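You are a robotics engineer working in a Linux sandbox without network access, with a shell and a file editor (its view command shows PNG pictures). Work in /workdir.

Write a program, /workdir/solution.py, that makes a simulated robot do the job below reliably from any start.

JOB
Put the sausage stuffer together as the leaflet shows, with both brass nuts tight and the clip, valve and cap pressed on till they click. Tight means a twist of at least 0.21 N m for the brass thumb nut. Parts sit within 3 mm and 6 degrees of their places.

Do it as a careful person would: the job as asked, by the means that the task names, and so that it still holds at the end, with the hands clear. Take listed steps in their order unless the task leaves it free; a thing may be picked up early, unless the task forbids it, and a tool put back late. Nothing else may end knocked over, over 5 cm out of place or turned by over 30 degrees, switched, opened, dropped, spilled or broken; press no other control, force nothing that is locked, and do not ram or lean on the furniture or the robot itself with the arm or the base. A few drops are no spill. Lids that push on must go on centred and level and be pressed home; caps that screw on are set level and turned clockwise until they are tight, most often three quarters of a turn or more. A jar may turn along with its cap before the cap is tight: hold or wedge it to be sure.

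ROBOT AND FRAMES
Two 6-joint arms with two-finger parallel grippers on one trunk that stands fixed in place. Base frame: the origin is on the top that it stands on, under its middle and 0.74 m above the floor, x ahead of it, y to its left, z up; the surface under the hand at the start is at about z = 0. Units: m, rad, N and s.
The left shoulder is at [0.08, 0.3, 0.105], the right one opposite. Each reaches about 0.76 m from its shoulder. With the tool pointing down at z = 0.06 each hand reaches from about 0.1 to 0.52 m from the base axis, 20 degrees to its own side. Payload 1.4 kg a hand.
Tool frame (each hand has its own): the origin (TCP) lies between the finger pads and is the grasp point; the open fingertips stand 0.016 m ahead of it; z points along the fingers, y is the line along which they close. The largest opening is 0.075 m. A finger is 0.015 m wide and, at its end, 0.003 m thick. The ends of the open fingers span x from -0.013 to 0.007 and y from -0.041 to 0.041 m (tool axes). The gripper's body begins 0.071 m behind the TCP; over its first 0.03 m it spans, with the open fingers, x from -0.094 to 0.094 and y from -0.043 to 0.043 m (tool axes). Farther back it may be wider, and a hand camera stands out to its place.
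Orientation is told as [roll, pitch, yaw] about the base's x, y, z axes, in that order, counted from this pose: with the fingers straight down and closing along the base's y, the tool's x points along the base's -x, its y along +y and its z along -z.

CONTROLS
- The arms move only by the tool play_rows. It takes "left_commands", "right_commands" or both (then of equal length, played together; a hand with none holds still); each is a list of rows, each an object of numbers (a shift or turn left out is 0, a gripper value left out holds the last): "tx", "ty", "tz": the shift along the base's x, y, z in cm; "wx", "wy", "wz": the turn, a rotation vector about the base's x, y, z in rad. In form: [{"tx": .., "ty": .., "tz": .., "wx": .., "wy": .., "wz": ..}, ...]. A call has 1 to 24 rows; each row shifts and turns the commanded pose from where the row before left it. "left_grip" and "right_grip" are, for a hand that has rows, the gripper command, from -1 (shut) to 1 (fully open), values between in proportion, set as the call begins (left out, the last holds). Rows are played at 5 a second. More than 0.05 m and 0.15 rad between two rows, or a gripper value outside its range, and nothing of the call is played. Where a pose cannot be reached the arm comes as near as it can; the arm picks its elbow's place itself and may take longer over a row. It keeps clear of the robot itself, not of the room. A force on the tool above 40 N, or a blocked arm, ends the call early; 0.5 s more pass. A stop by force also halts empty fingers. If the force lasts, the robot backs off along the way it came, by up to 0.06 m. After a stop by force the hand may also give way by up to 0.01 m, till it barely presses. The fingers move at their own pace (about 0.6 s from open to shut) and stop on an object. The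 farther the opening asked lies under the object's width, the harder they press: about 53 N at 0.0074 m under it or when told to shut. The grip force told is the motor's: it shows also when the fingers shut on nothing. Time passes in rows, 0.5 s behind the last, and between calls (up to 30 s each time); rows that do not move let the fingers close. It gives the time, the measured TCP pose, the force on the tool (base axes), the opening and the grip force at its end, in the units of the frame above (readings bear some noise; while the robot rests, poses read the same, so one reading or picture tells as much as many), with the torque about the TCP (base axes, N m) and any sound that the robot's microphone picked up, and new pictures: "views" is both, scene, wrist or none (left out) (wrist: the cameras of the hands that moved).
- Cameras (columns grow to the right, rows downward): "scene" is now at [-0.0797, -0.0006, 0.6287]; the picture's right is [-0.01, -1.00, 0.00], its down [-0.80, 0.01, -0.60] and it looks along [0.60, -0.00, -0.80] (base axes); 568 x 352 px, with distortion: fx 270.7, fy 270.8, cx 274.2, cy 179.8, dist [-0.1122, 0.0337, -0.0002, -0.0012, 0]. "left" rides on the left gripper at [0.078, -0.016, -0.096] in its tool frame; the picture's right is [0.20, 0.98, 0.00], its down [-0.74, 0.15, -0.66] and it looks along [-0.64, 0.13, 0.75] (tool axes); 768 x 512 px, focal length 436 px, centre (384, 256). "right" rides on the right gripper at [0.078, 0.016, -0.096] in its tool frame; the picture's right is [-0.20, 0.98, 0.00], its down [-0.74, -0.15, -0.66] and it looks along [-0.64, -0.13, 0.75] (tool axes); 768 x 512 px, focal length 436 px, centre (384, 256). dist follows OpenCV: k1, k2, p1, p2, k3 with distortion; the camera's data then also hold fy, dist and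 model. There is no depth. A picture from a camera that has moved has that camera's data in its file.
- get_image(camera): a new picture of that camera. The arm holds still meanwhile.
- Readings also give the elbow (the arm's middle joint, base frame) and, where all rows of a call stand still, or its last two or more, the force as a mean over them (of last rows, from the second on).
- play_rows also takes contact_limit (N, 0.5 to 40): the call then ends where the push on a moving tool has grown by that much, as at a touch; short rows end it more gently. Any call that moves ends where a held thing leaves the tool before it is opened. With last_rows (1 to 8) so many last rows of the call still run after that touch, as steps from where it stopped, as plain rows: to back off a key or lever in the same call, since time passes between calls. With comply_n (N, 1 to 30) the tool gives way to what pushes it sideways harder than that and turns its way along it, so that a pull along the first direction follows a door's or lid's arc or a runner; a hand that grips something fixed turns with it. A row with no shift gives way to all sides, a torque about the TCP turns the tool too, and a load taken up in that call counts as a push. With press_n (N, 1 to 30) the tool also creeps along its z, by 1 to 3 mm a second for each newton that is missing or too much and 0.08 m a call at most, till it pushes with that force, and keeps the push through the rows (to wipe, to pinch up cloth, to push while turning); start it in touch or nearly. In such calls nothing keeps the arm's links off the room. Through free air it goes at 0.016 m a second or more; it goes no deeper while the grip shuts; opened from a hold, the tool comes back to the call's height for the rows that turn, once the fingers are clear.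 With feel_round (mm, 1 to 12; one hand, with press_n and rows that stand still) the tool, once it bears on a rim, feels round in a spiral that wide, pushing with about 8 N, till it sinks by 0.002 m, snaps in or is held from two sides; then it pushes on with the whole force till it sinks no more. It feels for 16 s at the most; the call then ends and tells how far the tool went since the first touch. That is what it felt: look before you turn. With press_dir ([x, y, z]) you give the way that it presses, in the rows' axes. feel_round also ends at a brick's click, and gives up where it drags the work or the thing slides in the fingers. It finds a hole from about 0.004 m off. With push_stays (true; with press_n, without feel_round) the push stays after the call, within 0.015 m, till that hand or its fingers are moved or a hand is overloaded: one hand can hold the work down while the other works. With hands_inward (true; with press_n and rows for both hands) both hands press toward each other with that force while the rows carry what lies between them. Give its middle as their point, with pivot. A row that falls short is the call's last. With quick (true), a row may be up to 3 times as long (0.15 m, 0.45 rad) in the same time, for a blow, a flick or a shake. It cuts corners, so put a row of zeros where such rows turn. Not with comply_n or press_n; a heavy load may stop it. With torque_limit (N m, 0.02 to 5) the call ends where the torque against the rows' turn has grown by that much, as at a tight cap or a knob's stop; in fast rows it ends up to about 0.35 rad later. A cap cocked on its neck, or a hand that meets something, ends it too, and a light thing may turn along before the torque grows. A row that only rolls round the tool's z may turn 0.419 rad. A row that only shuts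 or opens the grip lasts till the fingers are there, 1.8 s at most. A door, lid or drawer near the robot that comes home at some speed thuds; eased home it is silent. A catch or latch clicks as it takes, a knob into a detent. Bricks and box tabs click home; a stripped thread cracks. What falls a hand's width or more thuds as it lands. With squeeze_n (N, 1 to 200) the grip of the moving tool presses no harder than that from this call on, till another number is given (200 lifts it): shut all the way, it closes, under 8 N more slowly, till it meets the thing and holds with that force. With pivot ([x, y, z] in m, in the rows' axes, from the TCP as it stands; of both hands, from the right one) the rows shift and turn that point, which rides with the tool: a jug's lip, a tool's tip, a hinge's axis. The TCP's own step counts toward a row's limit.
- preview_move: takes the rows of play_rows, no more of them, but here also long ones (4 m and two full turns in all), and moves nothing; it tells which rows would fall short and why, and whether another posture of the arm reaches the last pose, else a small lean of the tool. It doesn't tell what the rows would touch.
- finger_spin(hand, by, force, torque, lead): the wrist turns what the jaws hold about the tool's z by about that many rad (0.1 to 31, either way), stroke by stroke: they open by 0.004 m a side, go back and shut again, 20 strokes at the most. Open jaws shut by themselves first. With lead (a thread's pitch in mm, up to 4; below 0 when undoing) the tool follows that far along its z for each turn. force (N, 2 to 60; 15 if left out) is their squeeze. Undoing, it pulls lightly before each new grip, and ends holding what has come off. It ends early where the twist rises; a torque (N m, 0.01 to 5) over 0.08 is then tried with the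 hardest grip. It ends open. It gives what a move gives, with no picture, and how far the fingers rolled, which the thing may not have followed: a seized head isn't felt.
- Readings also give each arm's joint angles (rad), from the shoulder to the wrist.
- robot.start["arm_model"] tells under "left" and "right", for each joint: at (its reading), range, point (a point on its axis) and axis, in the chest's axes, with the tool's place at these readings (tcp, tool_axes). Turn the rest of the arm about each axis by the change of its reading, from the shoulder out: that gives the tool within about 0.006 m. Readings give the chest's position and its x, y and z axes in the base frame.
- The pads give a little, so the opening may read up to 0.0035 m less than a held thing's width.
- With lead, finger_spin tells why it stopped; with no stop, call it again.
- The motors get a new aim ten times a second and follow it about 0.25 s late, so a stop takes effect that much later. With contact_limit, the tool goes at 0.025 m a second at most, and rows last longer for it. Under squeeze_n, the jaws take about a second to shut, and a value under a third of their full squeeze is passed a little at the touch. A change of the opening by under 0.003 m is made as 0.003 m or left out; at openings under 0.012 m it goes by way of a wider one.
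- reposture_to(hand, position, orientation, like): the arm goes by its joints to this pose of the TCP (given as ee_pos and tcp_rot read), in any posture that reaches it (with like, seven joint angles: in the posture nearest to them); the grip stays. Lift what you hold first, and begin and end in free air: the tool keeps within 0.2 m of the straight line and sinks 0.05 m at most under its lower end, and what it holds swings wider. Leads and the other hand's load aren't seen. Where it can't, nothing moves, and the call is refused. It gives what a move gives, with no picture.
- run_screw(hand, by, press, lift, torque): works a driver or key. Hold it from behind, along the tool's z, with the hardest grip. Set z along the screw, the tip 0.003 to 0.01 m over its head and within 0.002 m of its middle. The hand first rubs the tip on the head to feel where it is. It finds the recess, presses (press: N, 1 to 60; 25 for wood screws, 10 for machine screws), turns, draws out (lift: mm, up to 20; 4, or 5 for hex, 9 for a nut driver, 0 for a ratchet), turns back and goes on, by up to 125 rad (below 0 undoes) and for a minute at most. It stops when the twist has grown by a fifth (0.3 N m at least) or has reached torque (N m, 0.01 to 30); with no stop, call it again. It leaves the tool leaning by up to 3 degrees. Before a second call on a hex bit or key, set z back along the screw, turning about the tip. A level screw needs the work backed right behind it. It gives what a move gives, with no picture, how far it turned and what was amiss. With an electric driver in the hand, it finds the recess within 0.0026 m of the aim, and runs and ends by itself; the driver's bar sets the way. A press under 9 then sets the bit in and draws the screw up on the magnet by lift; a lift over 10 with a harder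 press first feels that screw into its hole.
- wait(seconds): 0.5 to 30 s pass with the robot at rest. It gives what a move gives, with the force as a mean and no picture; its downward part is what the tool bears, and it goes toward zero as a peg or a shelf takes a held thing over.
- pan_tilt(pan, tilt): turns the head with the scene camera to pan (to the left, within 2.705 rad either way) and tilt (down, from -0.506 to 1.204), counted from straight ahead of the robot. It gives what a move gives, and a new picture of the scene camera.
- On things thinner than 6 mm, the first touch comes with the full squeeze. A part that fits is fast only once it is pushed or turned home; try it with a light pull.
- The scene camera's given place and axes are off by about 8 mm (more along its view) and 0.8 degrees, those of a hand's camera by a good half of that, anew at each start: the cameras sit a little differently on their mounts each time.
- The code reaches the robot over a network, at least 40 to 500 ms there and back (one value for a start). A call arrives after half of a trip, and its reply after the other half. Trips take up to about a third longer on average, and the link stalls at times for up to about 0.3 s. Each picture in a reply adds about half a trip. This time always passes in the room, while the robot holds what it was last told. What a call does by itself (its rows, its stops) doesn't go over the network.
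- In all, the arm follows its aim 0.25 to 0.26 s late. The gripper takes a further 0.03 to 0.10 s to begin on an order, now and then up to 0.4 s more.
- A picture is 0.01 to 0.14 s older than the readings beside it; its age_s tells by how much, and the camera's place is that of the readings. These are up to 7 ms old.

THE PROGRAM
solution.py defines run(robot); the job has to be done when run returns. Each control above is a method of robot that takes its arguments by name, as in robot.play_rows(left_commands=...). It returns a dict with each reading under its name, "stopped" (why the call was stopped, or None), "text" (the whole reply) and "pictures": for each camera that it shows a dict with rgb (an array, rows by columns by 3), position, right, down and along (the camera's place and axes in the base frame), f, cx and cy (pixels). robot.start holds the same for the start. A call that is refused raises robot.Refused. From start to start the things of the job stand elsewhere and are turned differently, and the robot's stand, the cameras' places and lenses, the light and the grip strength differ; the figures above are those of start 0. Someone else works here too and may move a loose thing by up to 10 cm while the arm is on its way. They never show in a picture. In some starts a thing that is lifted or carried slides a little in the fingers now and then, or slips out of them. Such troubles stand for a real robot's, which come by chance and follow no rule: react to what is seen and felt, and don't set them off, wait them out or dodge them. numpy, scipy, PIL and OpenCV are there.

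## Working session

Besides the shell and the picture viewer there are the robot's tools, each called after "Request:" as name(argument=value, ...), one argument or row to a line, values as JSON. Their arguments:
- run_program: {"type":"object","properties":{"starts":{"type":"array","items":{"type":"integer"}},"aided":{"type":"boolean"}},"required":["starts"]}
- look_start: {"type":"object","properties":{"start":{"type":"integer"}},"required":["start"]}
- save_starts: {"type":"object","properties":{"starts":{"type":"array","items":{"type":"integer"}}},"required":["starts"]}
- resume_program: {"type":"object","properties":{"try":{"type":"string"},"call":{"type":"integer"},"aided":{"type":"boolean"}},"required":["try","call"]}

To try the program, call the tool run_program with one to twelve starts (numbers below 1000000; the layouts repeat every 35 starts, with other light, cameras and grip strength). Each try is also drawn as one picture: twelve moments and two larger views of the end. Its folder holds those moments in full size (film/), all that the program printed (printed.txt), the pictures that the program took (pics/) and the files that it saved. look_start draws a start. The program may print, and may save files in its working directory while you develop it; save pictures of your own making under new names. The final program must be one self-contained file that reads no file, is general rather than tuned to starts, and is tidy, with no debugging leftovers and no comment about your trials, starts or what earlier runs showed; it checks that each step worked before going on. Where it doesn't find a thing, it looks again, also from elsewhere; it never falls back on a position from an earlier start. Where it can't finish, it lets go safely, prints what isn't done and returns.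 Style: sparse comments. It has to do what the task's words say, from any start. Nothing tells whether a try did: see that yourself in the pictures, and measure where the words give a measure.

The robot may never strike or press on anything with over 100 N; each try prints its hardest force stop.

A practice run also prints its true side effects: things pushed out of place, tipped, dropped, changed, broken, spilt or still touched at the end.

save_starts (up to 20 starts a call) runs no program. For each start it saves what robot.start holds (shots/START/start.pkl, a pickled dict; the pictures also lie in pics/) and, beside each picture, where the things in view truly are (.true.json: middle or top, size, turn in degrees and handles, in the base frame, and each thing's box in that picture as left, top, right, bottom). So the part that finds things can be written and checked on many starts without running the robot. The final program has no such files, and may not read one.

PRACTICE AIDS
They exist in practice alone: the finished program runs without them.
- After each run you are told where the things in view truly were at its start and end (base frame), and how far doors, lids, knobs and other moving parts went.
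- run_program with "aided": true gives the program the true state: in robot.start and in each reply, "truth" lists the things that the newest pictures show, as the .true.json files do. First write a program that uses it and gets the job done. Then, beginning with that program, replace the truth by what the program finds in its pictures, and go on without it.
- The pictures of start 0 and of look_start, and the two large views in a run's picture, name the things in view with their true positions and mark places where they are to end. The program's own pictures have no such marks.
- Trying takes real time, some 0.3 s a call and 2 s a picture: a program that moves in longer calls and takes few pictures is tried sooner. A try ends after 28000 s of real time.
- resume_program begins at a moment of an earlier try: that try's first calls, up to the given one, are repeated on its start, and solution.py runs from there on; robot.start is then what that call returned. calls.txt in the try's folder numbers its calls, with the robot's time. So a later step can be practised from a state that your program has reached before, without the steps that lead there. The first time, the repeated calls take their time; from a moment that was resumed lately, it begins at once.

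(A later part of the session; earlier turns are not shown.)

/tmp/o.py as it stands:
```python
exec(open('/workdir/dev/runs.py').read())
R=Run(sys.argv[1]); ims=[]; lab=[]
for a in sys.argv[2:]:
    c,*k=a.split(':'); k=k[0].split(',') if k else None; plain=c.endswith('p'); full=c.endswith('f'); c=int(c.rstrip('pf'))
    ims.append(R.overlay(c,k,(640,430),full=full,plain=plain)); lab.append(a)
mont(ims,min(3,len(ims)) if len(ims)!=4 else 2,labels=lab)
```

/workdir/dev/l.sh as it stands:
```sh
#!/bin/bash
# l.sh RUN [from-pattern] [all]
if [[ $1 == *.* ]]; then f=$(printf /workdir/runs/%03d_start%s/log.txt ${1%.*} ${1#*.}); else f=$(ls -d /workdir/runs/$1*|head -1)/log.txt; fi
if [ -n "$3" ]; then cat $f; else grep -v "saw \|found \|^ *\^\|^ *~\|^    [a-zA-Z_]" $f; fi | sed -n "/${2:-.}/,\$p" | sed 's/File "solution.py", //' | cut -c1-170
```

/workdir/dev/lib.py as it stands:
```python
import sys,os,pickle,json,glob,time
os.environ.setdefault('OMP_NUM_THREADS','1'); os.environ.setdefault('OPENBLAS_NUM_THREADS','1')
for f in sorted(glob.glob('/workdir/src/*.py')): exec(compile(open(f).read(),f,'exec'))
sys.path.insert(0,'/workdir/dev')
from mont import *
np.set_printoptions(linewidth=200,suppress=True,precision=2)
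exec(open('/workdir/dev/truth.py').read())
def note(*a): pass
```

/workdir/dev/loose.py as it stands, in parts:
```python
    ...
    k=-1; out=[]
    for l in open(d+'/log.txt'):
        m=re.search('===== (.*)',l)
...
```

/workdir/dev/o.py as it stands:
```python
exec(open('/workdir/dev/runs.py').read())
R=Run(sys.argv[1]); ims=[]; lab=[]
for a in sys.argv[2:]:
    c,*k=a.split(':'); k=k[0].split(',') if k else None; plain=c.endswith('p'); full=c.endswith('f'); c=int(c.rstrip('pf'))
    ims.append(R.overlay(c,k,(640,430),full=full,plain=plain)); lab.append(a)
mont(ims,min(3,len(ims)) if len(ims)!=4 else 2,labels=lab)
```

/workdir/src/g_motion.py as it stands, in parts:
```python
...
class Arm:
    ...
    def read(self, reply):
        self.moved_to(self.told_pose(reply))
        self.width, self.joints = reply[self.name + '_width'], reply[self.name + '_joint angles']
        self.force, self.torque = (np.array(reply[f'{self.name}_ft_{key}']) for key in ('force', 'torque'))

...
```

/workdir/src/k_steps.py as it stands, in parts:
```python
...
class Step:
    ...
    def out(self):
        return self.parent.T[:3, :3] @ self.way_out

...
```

```bash
cd /workdir && dev/l.sh 44.386 "= horn" | sed '/^#475/q' | grep -v "MISSED\|cand " | cut -c1-130 | awk '/rub/{n++; if(n%4!=1) next} !/rub/{n=0} {print}'
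```

```text
#219 461s ===== horn
#220 461s move horn left False 
#230 478s pick horn [0.1 0.0 0.0 | -0.0 0.0 0.0] opening 28.00
#232 482s pick horn [0.3 -0.1 -0.1 | -0.0 -0.1 0.1] opening 28.00
#236 489s at grasp [ 0.34 -1.33  0.91]
#237 490s width 19.20 21
#254 515s look horn [1.4 -1.1 62.9 | -0.2 0.2 -0.0]
#257 519s look horn [-0.1 -1.3 39.3 | -0.1 0.4 -0.0]
#260 522s look horn [-0.3 -1.6 36.9 | 0.4 -0.0 -0.0]
#263 526s look horn [-0.1 0.2 28.2 | 0.4 0.2 0.0]
#263 526s probe False in by 5.77
#264 530s    reply: stopped in row 9 (left hand): the force on the tool changed by as much as was asked
#267 531s look horn [-0.1 0.2 12.9 | 0.4 0.4 -0.2]
#267 531s slid True
#268 534s    reply: stopped in row 4 (left hand): the force on the tool changed by as much as was asked
#271 535s look horn [-0.1 0.5 12.9 | 0.8 0.3 -0.4]
#271 535s slid True
#272 538s    rub 0 [ 0.14 -0.6  -0.  ] 3 [0.2 -1.1 12.4 | 0.3 0.2 -0.5] [-1.56 -2.1   4.52]
#276 545s    rub 4 [ 0.37 -0.28 -0.  ] 2.11 [-1.0 0.1 11.8 | 0.1 0.3 -0.2] [2.92 1.84 7.79]
#280 551s    rub 8 [ 1.35  0.89 -0.  ] 0.89 [-0.5 -0.6 11.7 | 0.1 0.4 -0.1] [1.95 0.44 7.7 ]
#284 557s    rub 12 [-0.71 -1.15 -0.  ] 2.54 [-1.0 0.6 10.4 | 0.1 0.2 0.0] [ 1.56 -1.24  6.01]
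#288 563s    rub 16 [ 0.12  0.83 -0.  ] 3.53 [0.3 1.3 11.5 | 0.2 0.6 0.2] [-4.37 -5.5   3.84]
#294 569s look horn [-0.1 0.1 11.1 | 0.1 0.3 -1.5]
#294 569s coaxed 19 [-0.1 0.1 11.1 | 0.1 0.3 -1.5]
#295 572s    reply: stopped in row 4 (left hand): the force on the tool changed by as much as was asked
#298 573s look horn [0.3 0.6 10.8 | 0.8 0.5 -1.2]
#298 573s slid True
#299 577s    rub 0 [0. 0. 0.] 3 [0.0 -0.3 10.4 | 0.2 0.6 -0.9] [-3.34 -4.12  4.5 ]
#303 583s    rub 4 [0.45 0.02 0.  ] 2.92 [-0.5 0.7 10.2 | 0.1 0.4 -0.6] [ 2.44 -1.52  4.69]
#307 589s    rub 8 [1.03 1.44 0.  ] 0.36 [0.6 -0.3 10.3 | 0.1 0.3 -0.6] [-4.35 -6.51  2.9 ]
#311 596s    rub 12 [-0.59 -0.6   0.  ] 4.87 [-2.3 -0.4 9.1 | 0.1 0.1 -0.7] [5.87 1.66 7.99]
#315 602s    rub 16 [2.04 2.13 0.  ] 2.34 [0.9 -0.2 10.3 | -0.3 0.8 -0.5] [-3.17 -6.76  6.1 ]
#321 607s look horn [-0.2 0.1 12.1 | -0.6 0.1 -1.5]
#321 607s coaxed 19 [-0.2 0.1 12.1 | -0.6 0.1 -1.5]
#322 610s    reply: stopped in row 4 (left hand): the force on the tool changed by as much as was asked
#325 612s look horn [0.3 0.1 10.9 | 0.4 0.4 -1.2]
#325 612s slid True
#326 615s    rub 0 [-0.19 -0.18 -0.  ] 3 [0.5 -0.7 10.5 | 0.2 0.4 -1.2] [ 2.38 -0.5   5.69]
#330 621s    rub 4 [-0.54  0.13 -0.  ] 3.19 [-0.2 -0.4 10.4 | 0.0 0.4 -1.1] [ 0.59 -5.21  3.79]
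#334 627s    rub 8 [-0.23  1.33 -0.  ] 1.81 [1.5 -0.9 10.4 | 0.1 0.3 -0.7] [ 1.18 -1.36  9.09]
#338 633s    rub 12 [-0.31 -0.41 -0.  ] 4.90 [-0.6 -0.5 9.3 | -0.1 0.3 -1.1] [ 1.25 -1.47  5.09]
#342 640s    rub 16 [-0.3   2.46 -0.  ] 0.00 [2.4 -1.4 9.5 | -0.1 0.4 -0.6] [-5.04 -5.94  4.61]
#348 645s look horn [0.3 0.2 10.9 | -0.1 -0.1 -1.4]
#348 645s coaxed 19 [0.3 0.2 10.9 | -0.1 -0.1 -1.4]
#349 648s    reply: stopped in row 4 (left hand): the force on the tool changed by as much as was asked
#352 650s look horn [0.5 0.2 10.4 | 0.5 0.2 -1.6]
#352 650s slid True
#356 656s look horn [-1.6 -2.0 40.8 | -0.1 -0.1 0.3]
#359 659s look horn [-0.2 -0.6 37.5 | 0.1 -0.1 0.2]
#362 663s look horn [0.3 0.3 32.7 | 13.0 0.5 0.1]
#362 663s probe False in by 1.53
#363 668s    rub 0 [-0.34 -0.43 -0.44] 3 [0.5 -1.0 31.8 | -0.0 0.2 -0.1] [-1.67 -6.45  5.2 ]
#367 674s    rub 4 [-0.86 -0.31 -0.  ] 0.41 [-0.1 0.2 31.4 | -0.0 0.0 -0.3] [ 3.63 -0.94  8.99]
#371 681s    rub 8 [ 0.47  1.07 -0.  ] 0.39 [0.8 -0.8 30.1 | 0.3 0.3 -0.6] [-3.51 -7.54  5.4 ]
#377 686s look horn [-0.1 0.1 29.9 | 5.5 0.9 -1.7]
#377 686s coaxed 11 [-0.1 0.1 29.9 | 5.5 0.9 -1.7]
#378 690s    reply: stopped in row 3 (left hand): the force on the tool changed by as much as was asked
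#381 691s look horn [-0.1 -0.0 30.2 | 5.6 0.1 -1.4]
#381 691s slid True
#382 694s    rub 0 [ 0.08 -0.17 -0.08] 3 [0.6 1.0 33.9 | 1.0 0.3 -1.0] [-1.08 -8.7  12.59]
#386 700s    rub 4 [-1.13 -1.21 -0.  ] 2.61 [-0.1 0.2 35.2 | 0.4 0.3 -1.0] [3.31 0.4  9.53]
#390 706s    rub 8 [ 0.46  1.04 -0.  ] 3.79 [1.0 1.7 36.3 | 0.4 0.3 -0.9] [-4.38 -8.4   3.29]
#394 713s    rub 12 [-1.89 -1.8  -0.  ] 2.58 [-1.1 0.3 35.2 | 0.3 0.1 -0.7] [-2.82 -6.83  4.11]
#398 719s    rub 16 [ 0.25  1.   -0.  ] 2.72 [1.4 1.4 36.0 | 0.4 0.3 -0.9] [-4.49 -8.49  3.39]
#404 725s look horn [0.1 0.3 30.6 | 7.0 -0.0 -1.3]
#404 725s coaxed 19 [0.1 0.3 30.6 | 7.0 -0.0 -1.3]
#405 728s    reply: stopped in row 4 (left hand): the force on the tool changed by as much as was asked
#408 729s look horn [1.8 -1.3 40.4 | -1.6 -2.8 -1.0]
#408 729s slid True
#409 733s    rub 0 [-0.  0. -0.] 3 [1.9 -3.2 38.8 | -0.4 -0.3 -0.6] [-0.69 -0.81  2.31]
#413 739s    rub 4 [-0.07  1.17  0.03] 7.00 [0.5 -2.1 36.1 | -0.4 0.1 -0.2] [ 4.51 -2.31  8.46]
#417 745s    rub 8 [-0.56  3.99  0.03] 8.25 [0.4 -3.0 35.6 | -0.6 0.5 0.0] [ -3.51 -12.85   2.43]
#421 751s    rub 12 [0.   1.29 0.03] 9.00 [-0.6 -2.7 34.8 | -0.5 -0.1 0.3] [ 5.67 -1.15  8.35]
#425 758s    rub 16 [2.32 6.41 0.02] 6.50 [0.9 -6.4 32.6 | -1.4 0.8 0.1] [ -4.72 -12.08   1.64]
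#431 763s look horn [1.4 -7.4 32.6 | -2.6 -0.2 0.2]
#431 763s coaxed 19 [1.4 -7.4 32.6 | -2.6 -0.2 0.2]
#432 767s    reply: stopped in row 7 (left hand): the force on the tool changed by as much as was asked
#435 768s look horn [1.6 -13.2 26.6 | -2.7 -0.5 0.3]
#435 768s slid True
#436 771s    reply: stopped in row 3 (left hand): the force on the tool changed by as much as was asked
#439 772s look horn [2.6 -12.4 27.4 | -2.3 -1.0 0.5]
#439 772s slid True
#440 775s    rub 0 [-2.75 12.54 -0.02] 3 [-0.1 -12.0 27.2 | -2.8 -0.3 0.5] [ 4.29 -2.79  7.46]
#444 782s    rub 4 [-0.27  7.72 -0.01] 9.00 [-0.4 -6.2 29.5 | -1.8 -0.3 0.4] [ -1.19 -10.41   4.05]
#448 788s    rub 8 [-0.63  3.12 -0.  ] 9.00 [-0.7 -3.5 31.3 | -0.8 0.2 0.1] [ -1.38 -12.     3.86]
#452 794s    rub 12 [-0.61  1.27 -0.  ] 9.00 [-3.8 -3.7 31.5 | -1.1 0.2 -0.0] [ -0.15 -10.04   3.14]
#456 800s    rub 16 [ 2.48  8.19 -0.01] 7.57 [0.7 -5.3 30.3 | -1.4 0.3 -0.1] [ -4.14 -12.28   3.29]
#462 806s look horn [0.4 -8.1 27.7 | -9.1 -0.7 -0.6]
#462 806s coaxed 19 [0.4 -8.1 27.7 | -9.1 -0.7 -0.6]
#463 811s    reply: stopped in row 4 (left hand): the held thing left the tool; the commanded pose is now the measured one
#464 812s TROUBLE in hand the horn has slipped out
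#464 812s TROUBLE the horn has slipped out
#464 812s LOST horn
#476 838s search [ 0.21 -0.14  0.  ] right
#481 845s search [ 0.48 -0.11  0.  ] right
#486 854s search [0.45 0.07 0.1 ] right
#496 874s search [0.17 0.12 0.  ] left
#499 878s search [0.08 0.22 0.  ] left
#505 890s search [0.17 0.43 0.  ] left
#511 902s search [0.45 0.07 0.1 ] left
#516 912s search [0.53 0.2  0.  ] left
#525 927s search [ 0.14 -0.18  0.  ] right
#528 932s search [ 0.38 -0.27  0.  ] right
#533 939s search [0.45 0.07 0.1 ] right
#539 950s search [ 0.16 -0.38  0.  ] right
#542 955s search [ 0.25 -0.48  0.  ] right
#548 968s search [ 0.27 -0.1   0.  ] right
#553 979s search [0.45 0.07 0.1 ] right
#562 995s search [0.28 0.46 0.  ] left
#567 1002s search [0.57 0.52 0.  ] left
#576 1016s search [ 0.57 -0.13  0.  ] right
#581 1025s search [0.45 0.07 0.1 ] right
#590 1048s search [0.25 0.18 0.  ] left
#599 1066s search [ 0.34 -0.11  0.  ] right
#608 1081s search [0.08 0.23 0.  ] left
#613 1089s search [0.45 0.07 0.1 ] left
#618 1097s search [0.13 0.08 0.  ] left
#623 1104s search [0.23 0.2  0.  ] left
#632 1122s search [ 0.47 -0.3   0.  ] right
#638 1137s search [0.45 0.07 0.1 ] right
#643 1149s search [ 0.46 -0.26  0.  ] right
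#648 1158s search [ 0.16 -0.09  0.  ] right
#658 1179s search [0.28 0.43 0.  ] left
#663 1189s search [0.45 0.07 0.1 ] left
#668 1196s search [0.08 0.38 0.  ] left
#674 1207s search [0.08 0.37 0.  ] left
#679 1216s search [0.61 0.64 0.  ] left
#685 1229s search [0.45 0.07 0.1 ] left
#694 1245s search [ 0.28 -0.26  0.  ] right
#695 1245s TROUBLE the horn is nowhere to be seen
#700 1253s search [ 0.39 -0.48  0.  ] right
#705 1264s search [ 0.53 -0.01  0.  ] right
#710 1273s search [0.45 0.07 0.1 ] right
#719 1294s search [0.24 0.32 0.  ] left
#724 1300s search [0.48 0.61 0.  ] left
#734 1317s search [ 0.08 -0.19  0.  ] right
#739 1324s search [0.45 0.07 0.1 ] right
#750 1346s search [0.08 0.16 0.  ] left
#760 1363s search [ 0.61 -0.23  0.  ] right
#766 1376s search [ 0.6  -0.21  0.  ] right
#771 1384s search [0.45 0.07 0.1 ] right
#777 1397s search [ 0.3  -0.43  0.  ] right
#782 1406s search [ 0.08 -0.38  0.  ] right
#788 1420s search [ 0.47 -0.5   0.  ] right
#793 1430s search [0.45 0.07 0.1 ] right
#799 1443s search [ 0.08 -0.37  0.  ] right
#806 1461s search [ 0.33 -0.07  0.  ] right
#816 1481s search [0.12 0.64 0.  ] left
#822 1492s search [0.45 0.07 0.1 ] left
#831 1508s search [ 0.48 -0.33  0.  ] right
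#840 1525s search [0.61 0.24 0.  ] left
#846 1537s search [0.28 0.32 0.  ] left
#852 1548s search [0.45 0.07 0.1 ] left
#861 1563s search [ 0.39 -0.41  0.  ] right
#871 1583s search [0.21 0.07 0.  ] left
#881 1603s search [ 0.46 -0.14  0.  ] right
#887 1616s search [0.45 0.07 0.1 ] right
#893 1631s search [ 0.24 -0.51  0.  ] right
#898 1640s search [ 0.61 -0.27  0.  ] right
#907 1655s search [0.08 0.42 0.  ] left
#913 1669s search [0.45 0.07 0.1 ] left
#922 1686s search [ 0.2  -0.21  0.  ] right
#931 1703s search [0.27 0.5  0.  ] left
#936 1709s search [0.29 0.17 0.  ] left
#937 1709s FOUND horn [341.29  50.52  31.32] sup 0.54 col 0.80 len 504 sur 10.4 0
#941 1719s inspect horn left
#942 1719s LOST horn
#946 1728s search [0.45 0.07 0.1 ] left
#947 1728s TROUBLE the horn is nowhere to be seen
#952 1736s search [0.29 0.05 0.  ] left
#963 1760s search [ 0.08 -0.23  0.  ] right
#968 1768s search [0.53 0.09 0.  ] right
#973 1777s search [0.45 0.07 0.1 ] right
#978 1785s search [ 0.4  -0.22  0.  ] right
#987 1799s search [0.35 0.15 0.  ] left
#996 1814s search [ 0.6 -0.4  0. ] right
#1001 1824s search [0.45 0.07 0.1 ] right
#1006 1835s search [ 0.59 -0.39  0.  ] right
#1012 1847s search [ 0.23 -0.04  0.  ] right
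#1022 1865s search [0.47 0.38 0.  ] left
#1027 1874s search [0.45 0.07 0.1 ] left
#1032 1880s search [0.2  0.07 0.  ] left
#1044 1910s search [ 0.08 -0.14  0.  ] right
#1051 1928s search [ 0.64 -0.38  0.  ] right
#1057 1939s search [0.45 0.07 0.1 ] right
#1063 1950s search [ 0.34 -0.32  0.  ] right
#1068 1962s search [ 0.53 -0.07  0.  ] right
#1077 1978s search [0.19 0.36 0.  ] left
#1083 1990s search [0.45 0.07 0.1 ] left
#1093 2011s search [ 0.08 -0.23  0.  ] right
#1098 2020s search [ 0.47 -0.47  0.  ] right
#1103 2030s search [ 0.38 -0.2   0.  ] right
#1108 2036s search [0.45 0.07 0.1 ] right
#1118 2058s search [0.08 0.07 0.  ] left
#1124 2074s search [0.39 0.34 0.  ] left
#1129 2079s search [0.53 0.66 0.  ] left
#1134 2089s search [0.45 0.07 0.1 ] left
#1140 2102s search [0.53 0.15 0.  ] left
#1149 2120s search [ 0.23 -0.32  0.  ] right
#1155 2130s search [ 0.57 -0.43  0.  ] right
#1160 2140s search [0.45 0.07 0.1 ] right
#1165 2150s search [ 0.27 -0.15  0.  ] right
#1174 2165s search [0.52 0.5  0.  ] left
#1179 2171s search [0.54 0.48 0.  ] left
#1185 2183s search [0.45 0.07 0.1 ] left
#1186 2183s TROUBLE the horn is nowhere to be seen
#1191 2193s search [0.08 0.23 0.  ] left
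#1201 2213s search [ 0.43 -0.33  0.  ] right
#1206 2223s search [ 0.35 -0.06  0.  ] right
#1211 2230s search [0.45 0.07 0.1 ] right
#1216 2238s search [ 0.76 -0.41  0.  ] right
#1222 2251s search [ 0.77 -0.39  0.  ] right
#1228 2264s search [ 0.13 -0.07  0.  ] right
#1233 2275s search [0.45 0.07 0.1 ] right
#1242 2291s search [0.53 0.26 0.  ] left
#1251 2306s search [ 0.2  -0.49  0.  ] right
#1256 2315s search [ 0.08 -0.43  0.  ] right
#1263 2331s search [0.45 0.07 0.1 ] right
#1269 2349s search [ 0.29 -0.53  0.  ] right
#1278 2364s search [0.16 0.17 0.  ] left
#1283 2371s search [0.4  0.42 0.  ] left
#1288 2380s search [0.45 0.07 0.1 ] left
#1297 2396s search [ 0.51 -0.15  0.  ] right
#1302 2406s search [ 0.75 -0.45  0.  ] right
#1307 2413s search [ 0.58 -0.35  0.  ] right
#1312 2421s search [0.45 0.07 0.1 ] right
#1318 2440s search [ 0.45 -0.54  0.  ] right
#1327 2456s search [0.49 0.52 0.  ] left
#1336 2470s search [ 0.4  -0.11  0.  ] right
#1342 2485s search [0.45 0.07 0.1 ] right
#1347 2495s search [ 0.4  -0.13  0.  ] right
#1353 2508s search [ 0.08 -0.37  0.  ] right
#1358 2516s search [ 0.36 -0.41  0.  ] right
#1363 2528s search [0.45 0.07 0.1 ] right
#1372 2545s search [0.18 0.35 0.  ] left
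#1377 2554s search [0.65 0.67 0.  ] left
#1383 2568s search [0.15 0.04 0.  ] left
#1388 2577s search [0.45 0.07 0.1 ] left
#1397 2595s search [ 0.12 -0.26  0.  ] right
#1402 2605s no view there is no free path
#1407 2626s search [0.12 0.26 0.  ] left
#1412 2636s search [ 0.42 -0.07  0.  ] left
#1418 2650s search [0.45 0.07 0.1 ] left
#1419 2650s TROUBLE the horn is nowhere to be seen
#1424 2659s search [0.62 0.66 0.  ] left
#1433 2673s search [ 0.32 -0.54  0.  ] right
#1439 2687s search [ 0.21 -0.08  0.  ] right
#1445 2700s search [0.45 0.07 0.1 ] right
#1455 2722s search [0.24 0.11 0.  ] left
#1465 2742s search [ 0.26 -0.37  0.  ] right
#1470 2751s search [ 0.62 -0.45  0.  ] right
#1476 2765s search [0.45 0.07 0.1 ] right
#1481 2776s search [ 0.46 -0.45  0.  ] right
#1490 2791s search [0.48 0.33 0.  ] left
#1499 2805s search [ 0.61 -0.55  0.  ] right
#1505 2818s search [0.45 0.07 0.1 ] right
#1511 2830s search [ 0.52 -0.51  0.  ] right
#1520 2845s search [0.59 0.48 0.  ] left
#1525 2851s search [0.5  0.69 0.  ] left
#1530 2858s search [0.45 0.07 0.1 ] left
#1539 2875s search [ 0.08 -0.11  0.  ] right
#1549 2898s search [0.08 0.14 0.  ] left
#1559 2919s search [ 0.44 -0.24  0.  ] right
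#1564 2929s search [0.45 0.07 0.1 ] right
#1573 2950s search [0.41 0.23 0.  ] left
#1578 2960s search [0.39 0.24 0.  ] left
#1583 2968s search [0.45 0.22 0.  ] left
#1588 2975s search [0.45 0.07 0.1 ] left
#1593 2983s search [ 0.32 -0.04  0.  ] left
#1599 2999s search [0.7  0.55 0.  ] left
#1604 3007s search [0.37 0.27 0.  ] left
#1609 3014s search [0.45 0.07 0.1 ] left
#1618 3030s search [ 0.32 -0.2   0.  ] right
#1624 3044s search [ 0.76 -0.35  0.  ] right
#1629 3050s search [ 0.71 -0.15  0.  ] right
#1634 3058s search [0.45 0.07 0.1 ] right
#1639 3069s search [ 0.69 -0.14  0.  ] right
#1644 3078s search [ 0.73 -0.14  0.  ] right
#1649 3086s search [ 0.66 -0.14  0.  ] right
#1654 3094s search [0.45 0.07 0.1 ] right
#1655 3094s TROUBLE the horn is nowhere to be seen
#1660 3104s search [ 0.73 -0.2   0.  ] right
#1665 3114s search [ 0.12 -0.34  0.  ] right
#1671 3127s search [ 0.21 -0.55  0.  ] right
#1676 3136s search [0.45 0.07 0.1 ] right
#1681 3147s search [ 0.31 -0.21  0.  ] right
#1691 3166s search [0.6  0.23 0.  ] left
#1697 3179s search [0.21 0.4  0.  ] left
#1703 3192s search [0.45 0.07 0.1 ] left
#1709 3204s search [0.08 0.44 0.  ] left
#1715 3214s search [0.08 0.37 0.  ] left
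#1724 3231s search [ 0.08 -0.45  0.  ] right
#1730 3246s search [0.45 0.07 0.1 ] right
#1736 3261s search [ 0.35 -0.51  0.  ] right
#1741 3270s search [ 0.51 -0.3   0.  ] right
#1750 3288s search [0.7  0.56 0.  ] left
#1755 3296s search [0.45 0.07 0.1 ] left
#1760 3305s search [0.47 0.26 0.  ] left
#1770 3326s search [ 0.08 -0.23  0.  ] right
#1776 3339s search [ 0.76 -0.14  0.  ] right
#1781 3346s search [0.45 0.07 0.1 ] right
#1786 3354s search [ 0.31 -0.04  0.  ] right
#1791 3361s search [0.08 0.03 0.  ] right
#1800 3378s search [0.66 0.68 0.  ] left
#1806 3391s search [0.45 0.07 0.1 ] left
#1815 3409s search [ 0.79 -0.45  0.  ] right
#1820 3414s search [ 0.64 -0.34  0.  ] right
#1829 3428s search [0.46 0.51 0.  ] left
#1834 3434s search [0.45 0.07 0.1 ] left
#1843 3449s search [ 0.23 -0.44  0.  ] right
#1848 3459s search [ 0.63 -0.55  0.  ] right
#1853 3469s search [ 0.23 -0.27  0.  ] right
#1858 3476s search [0.45 0.07 0.1 ] right
#1864 3489s search [ 0.53 -0.04  0.  ] right
#1873 3506s search [0.08 0.47 0.  ] left
#1879 3518s search [0.36 0.39 0.  ] left
#1885 3529s search [0.45 0.07 0.1 ] left
#1886 3529s TROUBLE the horn is nowhere to be seen
#1891 3539s search [0.7  0.46 0.  ] left
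#1897 3552s search [0.71 0.44 0.  ] left
#1906 3567s search [ 0.64 -0.14  0.  ] right
#1911 3576s search [0.45 0.07 0.1 ] right
#1920 3592s search [0.37 0.21 0.  ] left
#1926 3604s search [0.08 0.19 0.  ] left
#1932 3616s search [0.7  0.49 0.  ] left
#1938 3627s search [0.45 0.07 0.1 ] left
#1944 3640s search [0.49 0.72 0.  ] left
#1953 3654s search [ 0.36 -0.37  0.  ] right
#1959 3670s search [ 0.18 -0.15  0.  ] right
#1964 3681s search [0.45 0.07 0.1 ] right
#1969 3690s search [ 0.43 -0.55  0.  ] right
#1978 3706s search [0.16 0.23 0.  ] left
#1984 3719s search [0.21 0.66 0.  ] left
#1990 3733s search [0.45 0.07 0.1 ] left
#1997 3752s search [0.55 0.55 0.  ] left
#2006 3767s search [ 0.43 -0.16  0.  ] right
#2015 3781s search [0.58 0.42 0.  ] left
#2020 3789s search [0.45 0.07 0.1 ] left
#2025 3798s search [0.56 0.42 0.  ] left
#2031 3809s search [0.23 0.08 0.  ] left
#2041 3829s search [ 0.51 -0.45  0.  ] right
#2046 3839s search [0.45 0.07 0.1 ] right
#2055 3857s search [0.11 0.35 0.  ] left
#2061 3868s search [0.65 0.23 0.  ] left
#2072 3893s search [ 0.08 -0.08  0.  ] right
#2078 3906s search [0.45 0.07 0.1 ] right
#2083 3918s search [ 0.79 -0.35  0.  ] right
#2088 3924s search [ 0.69 -0.06  0.  ] right
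#2097 3938s search [0.56 0.38 0.  ] left
#2102 3947s search [0.45 0.07 0.1 ] left
#2103 3947s FOUND horn [339.01  38.81  22.89] sup 0.52 col 0.88 len 314 sur 0.4 0
#2108 3963s inspect horn left
#2109 3963s LOST horn
#2113 3972s search [0.29 0.02 0.  ] left
#2118 3979s search [0.24 0.05 0.  ] left
#2123 3987s search [0.45 0.07 0.1 ] left
#2124 3987s TROUBLE the horn is nowhere to be seen
#2129 3995s search [ 0.39 -0.03  0.  ] left
#2134 4002s search [ 0.39 -0.03  0.  ] left
#2139 4015s search [0.51 0.06 0.  ] None
#2143 4023s search [0.45 0.07 0.1 ] left
#2148 4034s search [ 0.35 -0.04  0.  ] left
#2153 4042s search [0.24 0.11 0.  ] left
#2158 4052s search [ 0.43 -0.03  0.  ] left
#2163 4058s search [0.45 0.07 0.1 ] left
#2169 4072s search [ 0.24 -0.04  0.  ] left
#2179 4090s search [ 0.53 -0.2   0.  ] right
#2188 4105s search [0.53 0.1  0.  ] left
#2193 4113s search [0.45 0.07 0.1 ] left
#2198 4123s search [0.34 0.57 0.  ] left
#2203 4128s search [0.18 0.55 0.  ] left
#2209 4141s search [0.2  0.08 0.  ] left
#2214 4149s search [0.45 0.07 0.1 ] left
#2219 4160s search [0.71 0.3  0.  ] left
#2224 4168s search [0.53 0.03 0.  ] left
#2230 4181s search [ 0.34 -0.06  0.  ] left
#2235 4192s search [0.45 0.07 0.1 ] left
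#2240 4202s search [0.29 0.12 0.  ] left
#2249 4217s search [ 0.52 -0.2   0.  ] right
#2255 4229s search [ 0.19 -0.03  0.  ] right
#2261 4240s search [0.45 0.07 0.1 ] right
#2270 4257s search [0.39 0.46 0.  ] left
#2279 4271s search [ 0.48 -0.35  0.  ] right
#2285 4287s search [ 0.44 -0.06  0.  ] right
#2291 4299s search [0.45 0.07 0.1 ] right
#2297 4313s search [ 0.31 -0.3   0.  ] right
#2306 4330s search [0.08 0.09 0.  ] left
#2315 4347s search [ 0.17 -0.52  0.  ] right
#2321 4362s search [0.45 0.07 0.1 ] right
#2327 4377s search [ 0.08 -0.17  0.  ] right
#2337 4398s search [0.53 0.17 0.  ] left
#2346 4413s search [ 0.57 -0.13  0.  ] right
#2351 4421s search [0.45 0.07 0.1 ] right
#2352 4421s TROUBLE the horn is nowhere to be seen
#2362 4442s search [0.28 0.2  0.  ] left
#2367 4451s search [0.29 0.17 0.  ] left
#2376 4466s search [ 0.25 -0.59  0.  ] right
#2382 4480s search [0.45 0.07 0.1 ] right
#2391 4499s search [0.23 0.23 0.  ] left
#2397 4513s search [0.1  0.55 0.  ] left
#2406 4529s search [ 0.23 -0.18  0.  ] right
#2411 4534s search [0.45 0.07 0.1 ] right
#2421 4556s search [0.59 0.65 0.  ] left
#2426 4564s search [0.71 0.43 0.  ] left
#2432 4577s search [0.35 0.66 0.  ] left
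#2438 4590s search [0.45 0.07 0.1 ] left
#2447 4606s search [ 0.4  -0.58  0.  ] right
#2450 4612s search [ 0.5 -0.7  0. ] right
#2455 4622s search [ 0.5  -0.71  0.  ] right
#2462 4647s search [0.45 0.07 0.1 ] right
#2467 4661s search [ 0.69 -0.24  0.  ] right
#2472 4669s search [ 0.68 -0.23  0.  ] right
#2481 4688s search [0.15 0.48 0.  ] left
#2487 4700s search [0.45 0.07 0.1 ] left
#2492 4707s search [0.21 0.27 0.  ] left
#2497 4716s search [0.7  0.68 0.  ] left
#2503 4728s search [0.14 0.48 0.  ] left
#2509 4742s search [0.45 0.07 0.1 ] left
#2515 4755s search [0.7  0.68 0.  ] left
#2524 4770s search [ 0.22 -0.36  0.  ] right
#2533 4785s search [0.32 0.15 0.  ] left
#2538 4794s search [0.45 0.07 0.1 ] left
#2548 4813s search [ 0.2  -0.58  0.  ] right
#2554 4827s search [ 0.27 -0.06  0.  ] right
#2564 4846s search [0.35 0.36 0.  ] left
#2569 4853s search [0.45 0.07 0.1 ] left
#2574 4859s search [0.58 0.28 0.  ] left
#2579 4868s search [0.08 0.5  0.  ] left
#2588 4881s search [ 0.53 -0.3   0.  ] right
#2593 4890s search [0.45 0.07 0.1 ] right
#2594 4890s TROUBLE the horn is nowhere to be seen
#2600 4904s search [ 0.72 -0.26  0.  ] right
#2610 4922s search [0.2  0.27 0.  ] left
#2620 4939s search [ 0.16 -0.25  0.  ] right
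#2625 4949s search [0.45 0.07 0.1 ] right
#2631 4961s search [ 0.33 -0.47  0.  ] right
#2640 4977s search [0.7  0.51 0.  ] left
#2649 4991s search [ 0.7  -0.55  0.  ] right
#2655 5003s search [0.45 0.07 0.1 ] right
#2660 5014s search [0.08 0.02 0.  ] right
#2670 5034s search [0.45 0.41 0.  ] left
#2679 5047s search [ 0.5  -0.67  0.  ] right
#2684 5060s search [0.45 0.07 0.1 ] right
#2694 5078s search [0.08 0.23 0.  ] left
#2704 5096s search [ 0.68 -0.27  0.  ] right
#2714 5115s search [0.2  0.13 0.  ] left
#2719 5124s search [0.45 0.07 0.1 ] left
#2725 5140s search [0.18 0.46 0.  ] left
#2734 5153s search [ 0.2  -0.44  0.  ] right
#2739 5160s search [ 0.4  -0.31  0.  ] right
#2744 5171s search [0.45 0.07 0.1 ] right
#2749 5179s search [ 0.35 -0.11  0.  ] right
#2759 5200s search [0.57 0.65 0.  ] left
#2768 5216s search [ 0.5  -0.55  0.  ] right
#2773 5228s search [0.45 0.07 0.1 ] right
#2779 5240s search [ 0.28 -0.59  0.  ] right
#2788 5258s search [0.67 0.23 0.  ] left
#2794 5273s search [0.7  0.68 0.  ] left
#2800 5286s search [0.45 0.07 0.1 ] left
#2810 5310s search [ 0.08 -0.23  0.  ] right
#2816 5325s search [ 0.5  -0.75  0.  ] right
#2821 5335s search [ 0.49 -0.2   0.  ] right
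#2826 5344s search [0.45 0.07 0.1 ] right
#2835 5360s search [0.29 0.26 0.  ] left
#2844 5375s search [ 0.76 -0.23  0.  ] right
#2849 5383s search [0.18 0.03 0.  ] right
#2854 5392s search [0.45 0.07 0.1 ] right
#2855 5392s TROUBLE the horn is nowhere to be seen
#2860 5403s search [ 0.08 -0.07  0.  ] right
#2870 5422s search [0.49 0.34 0.  ] left
#2879 5435s search [ 0.3  -0.37  0.  ] right
#2884 5446s search [0.45 0.07 0.1 ] right
#2889 5459s search [ 0.62 -0.13  0.  ] right
#2894 5469s search [ 0.15 -0.55  0.  ] right
#2899 5478s search [ 0.08 -0.45  0.  ] right
#2906 5498s search [0.45 0.07 0.1 ] right
#2912 5513s search [ 0.08 -0.37  0.  ] right
#2915 5517s search [ 0.08 -0.48  0.  ] right
#2926 5542s search [0.08 0.14 0.  ] left
#2933 5559s search [0.45 0.07 0.1 ] left
#2943 5580s search [ 0.22 -0.11  0.  ] right
#2953 5601s search [0.71 0.41 0.  ] left
#2959 5614s search [0.36 0.44 0.  ] left
#2964 5622s search [0.45 0.07 0.1 ] left
#2973 5640s search [ 0.26 -0.25  0.  ] right
#2978 5648s search [ 0.49 -0.36  0.  ] right
#2987 5666s search [0.14 0.41 0.  ] left
#2993 5679s search [0.45 0.07 0.1 ] left
#2998 5686s search [0.08 0.37 0.  ] left
#3003 5694s search [0.62 0.6  0.  ] left
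#3008 5702s search [0.53 0.21 0.  ] left
#3013 5708s search [0.45 0.07 0.1 ] left
#3018 5718s search [0.29 0.1  0.  ] left
#3023 5732s search [ 0.53 -0.04  0.  ] left
#3032 5750s search [ 0.7  -0.55  0.  ] right
#3038 5764s search [0.45 0.07 0.1 ] right
#3043 5776s search [ 0.39 -0.24  0.  ] right
#3049 5788s search [ 0.33 -0.58  0.  ] right
#3054 5798s search [ 0.54 -0.51  0.  ] right
#3060 5811s search [0.45 0.07 0.1 ] right
#3069 5829s search [0.08 0.51 0.  ] left
#3074 5839s search [0.63 0.31 0.  ] left
#3080 5852s search [ 0.33 -0.04  0.  ] left
#3085 5861s search [0.45 0.07 0.1 ] left
#3086 5861s TROUBLE the horn is nowhere to be seen
#3095 5879s search [ 0.39 -0.45  0.  ] right
#3100 5885s search [ 0.56 -0.23  0.  ] right
#3106 5897s search [ 0.08 -0.37  0.  ] right
#3112 5910s search [0.45 0.07 0.1 ] right
#3119 5930s search [ 0.08 -0.14  0.  ] right
#3130 5953s search [0.37 0.33 0.  ] left
#3135 5962s search [0.7  0.52 0.  ] left
#3140 5970s search [0.45 0.07 0.1 ] left
#3149 5986s search [ 0.47 -0.58  0.  ] right
#3154 5996s search [ 0.28 -0.44  0.  ] right
#3163 6010s search [0.29 0.66 0.  ] left
#3169 6021s search [0.45 0.07 0.1 ] left
#3174 6030s search [0.19 0.27 0.  ] left
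#3183 6048s search [ 0.5  -0.75  0.  ] right
#3189 6062s search [ 0.77 -0.22  0.  ] right
#3194 6071s search [0.45 0.07 0.1 ] right
#3199 6081s search [ 0.42 -0.09  0.  ] right
#3204 6088s search [ 0.2 -0.3  0. ] right
#3213 6106s search [0.19 0.5  0.  ] left
#3219 6119s search [0.45 0.07 0.1 ] left
#3224 6126s search [ 0.17 -0.04  0.  ] left
#3229 6138s search [0.7  0.68 0.  ] left
#3235 6151s search [0.08 0.23 0.  ] left
#3240 6158s search [0.45 0.07 0.1 ] left
#3249 6176s search [ 0.66 -0.28  0.  ] right
#3258 6192s search [0.31 0.2  0.  ] left
#3267 6206s search [ 0.21 -0.61  0.  ] right
#3273 6219s search [0.45 0.07 0.1 ] right
#3282 6236s search [0.45 0.44 0.  ] left
#3287 6245s search [0.53 0.66 0.  ] left
#3296 6259s search [ 0.31 -0.15  0.  ] right
#3301 6266s search [0.45 0.07 0.1 ] right
#3307 6282s search [ 0.08 -0.49  0.  ] right
#3317 6301s search [0.08 0.06 0.  ] left
#3327 6321s search [ 0.55 -0.13  0.  ] right
#3332 6330s search [0.45 0.07 0.1 ] right
#3333 6330s TROUBLE the horn is nowhere to be seen
#3339 6350s search [ 0.66 -0.55  0.  ] right
#3344 6359s search [ 0.53 -0.47  0.  ] right
#3349 6371s search [ 0.44 -0.43  0.  ] right
#3354 6381s search [0.45 0.07 0.1 ] right
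#3359 6391s search [ 0.5  -0.66  0.  ] right
#3368 6408s search [0.08 0.37 0.  ] left
#3373 6418s search [0.53 0.3  0.  ] left
#3378 6426s search [0.45 0.07 0.1 ] left
#3381 6431s search [0.2  0.16 0.  ] left
#3391 6455s search [ 0.08 -0.23  0.  ] right
#3397 6469s search [ 0.34 -0.28  0.  ] right
#3402 6478s search [0.45 0.07 0.1 ] right
#3407 6488s search [ 0.65 -0.18  0.  ] right
#3416 6505s search [0.66 0.45 0.  ] left
#3421 6514s search [0.38 0.49 0.  ] left
#3426 6522s search [0.45 0.07 0.1 ] left
#3436 6541s search [ 0.54 -0.32  0.  ] right
#3441 6550s search [ 0.25 -0.01  0.  ] right
#3451 6569s search [0.67 0.23 0.  ] left
#3456 6577s search [0.45 0.07 0.1 ] left
#3465 6594s search [ 0.18 -0.19  0.  ] right
#3470 6604s search [ 0.53 -0.05  0.  ] right
#3479 6619s search [0.1  0.73 0.  ] left
#3485 6630s search [0.45 0.07 0.1 ] left
#3491 6644s search [0.09 0.74 0.  ] left
#3496 6650s search [0.14 0.75 0.  ] left
#3502 6662s search [0.08 0.69 0.  ] left
#3508 6675s search [0.45 0.07 0.1 ] left
#3514 6687s search [0.16 0.75 0.  ] left
#3519 6695s search [0.08 0.75 0.  ] left
#3524 6704s search [0.08 0.67 0.  ] left
#3531 6721s search [0.45 0.07 0.1 ] left
#3538 6740s search [0.17 0.7  0.  ] left
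#3547 6756s search [ 0.37 -0.5   0.  ] right
#3556 6772s search [0.19 0.75 0.  ] left
#3562 6785s search [0.45 0.07 0.1 ] left
#3563 6785s TROUBLE the horn is nowhere to be seen
```

```bash
cd /workdir && python3 dev/o.py 44.386 266:horn,barrel 267:horn,barrel 351:horn,barrel 352:horn,barrel 937f 942f; python3 dev/ins.py horn 44 35 32 | cut -c1-200
```

```text
44.362 | MT w21 | Ma w21 r20° p5 s
44.366 | Ma w21 l40° p5 s
44.372 | Ma w21 l40° p5 s
44.373 | Ma w21 l40° p7 s
44.377 | Ma w21 l31° p6 s
44.379 | Ma w21 l41° p6 s
44.380 | Ma w21 l41° p5 s
44.382 | Ma w21 l39° p4 s
44.384 | MT w16 | Ma w21 r20° p2 c0 s s
44.385 | MT w21 T:horn is not where i | MT w21 | Ma w21 l11° p-3 c10 s
44.386 | Ma w21 l20° p6 s s c19 s c19 s c19 s p2 c11 s c19 s c19 s s c19 T:and the horn has sl T:horn has slipped ou T:horn is nowhere to  T:horn is nowhere to  T:horn is nowhere to  T:horn is nowhere
44.387 | MT w16 | Ma w21 r40° p0 c2 sTraceback (most recent call last):
  File "/workdir/dev/ins.py", line 16, in <module>
    w,arm,pic=R.world(max(k for k in R.looks if k<=int(m[1]))); a=[x for x in w.arms if x.held][0]
              ~~~~~~~^^^^^^^^^^^^^^^^^^^^^^^^^^^^^^^^^^^^^^^^^
  File "<string>", line 35, in world
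KeyError: 'left'
```

View /tmp/m.png

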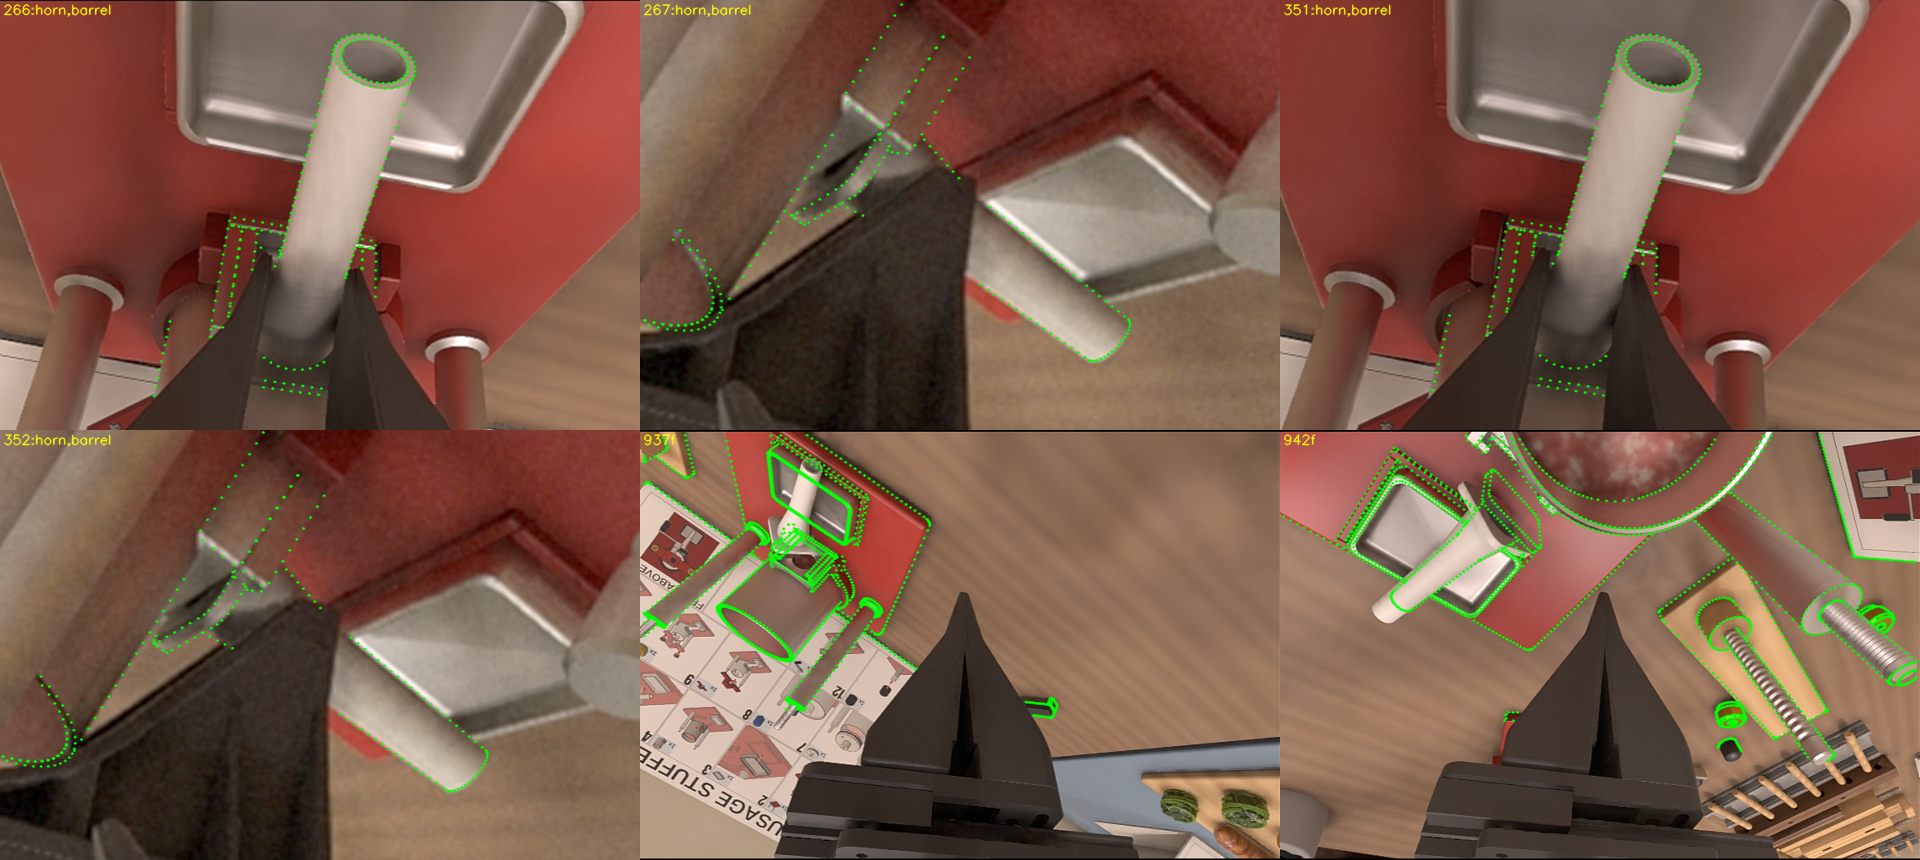

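```bash
cd /workdir && cat > dev/stall.py <<'EOF'
import glob,re,sys
exec(open('/workdir/dev/runs.py').read())
for d in sorted(glob.glob('/workdir/runs/0[234][0-9]_start*')):
    if not os.path.exists(d+'/log.txt'): continue
    t=open(d+'/log.txt').read()
    if '===== horn' not in t: continue
    part=t.split('===== horn')[1].split('=====')[0]; out=[]; last=None
    for l in part.split('\n'):
        m=re.match(r'#(\d+) \d+s +look horn \[(.*)\]',l)
        if m: last=m[2].replace('|','').split()
        m=re.match(r'#(\d+) \d+s +(slid|coaxed)',l)
        if m and last: out.append('%s%s'%(m[2][0],last[2]))
    if len(out)>2: print(d[-12:],' '.join(out[:22]))
EOF
python3 dev/stall.py
```

```text
s/029_start1 s12.0 s11.5 s16.1 s16.1
s/031_start4 c32.3 c28.6 s22.4 s15.9 s16.3 c18.0 s17.7 c18.0 s17.3 c18.6 s-0.6
/032_start26 c33.5 s39.4 s-1.4
/035_start12 c28.4 s15.3 s14.9 c14.6 s14.6 c14.9 s14.9 c14.9 s15.1 c29.3 s25.4 s24.7 c26.6 s26.7 c31.7 s30.9 c43.6 s35.0 s34.8 s-0.7
/035_start17 c29.0 s8.3 s8.2 c6.7 s4.3 s4.4
/035_start20 c32.4 c28.0 s27.6 c32.5 s33.4 c38.4 s37.9 c39.2 s38.2 c39.7 c38.3 c38.7 c38.6 s-1.8
044_start384 c25.0 s2.9 s-0.7
044_start386 s12.9 s12.9 c11.1 s10.8 c12.1 s10.9 c10.9 s10.4 c29.9 s30.2 c30.6 s40.4 c32.6 s26.6 s27.4 c27.7
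```

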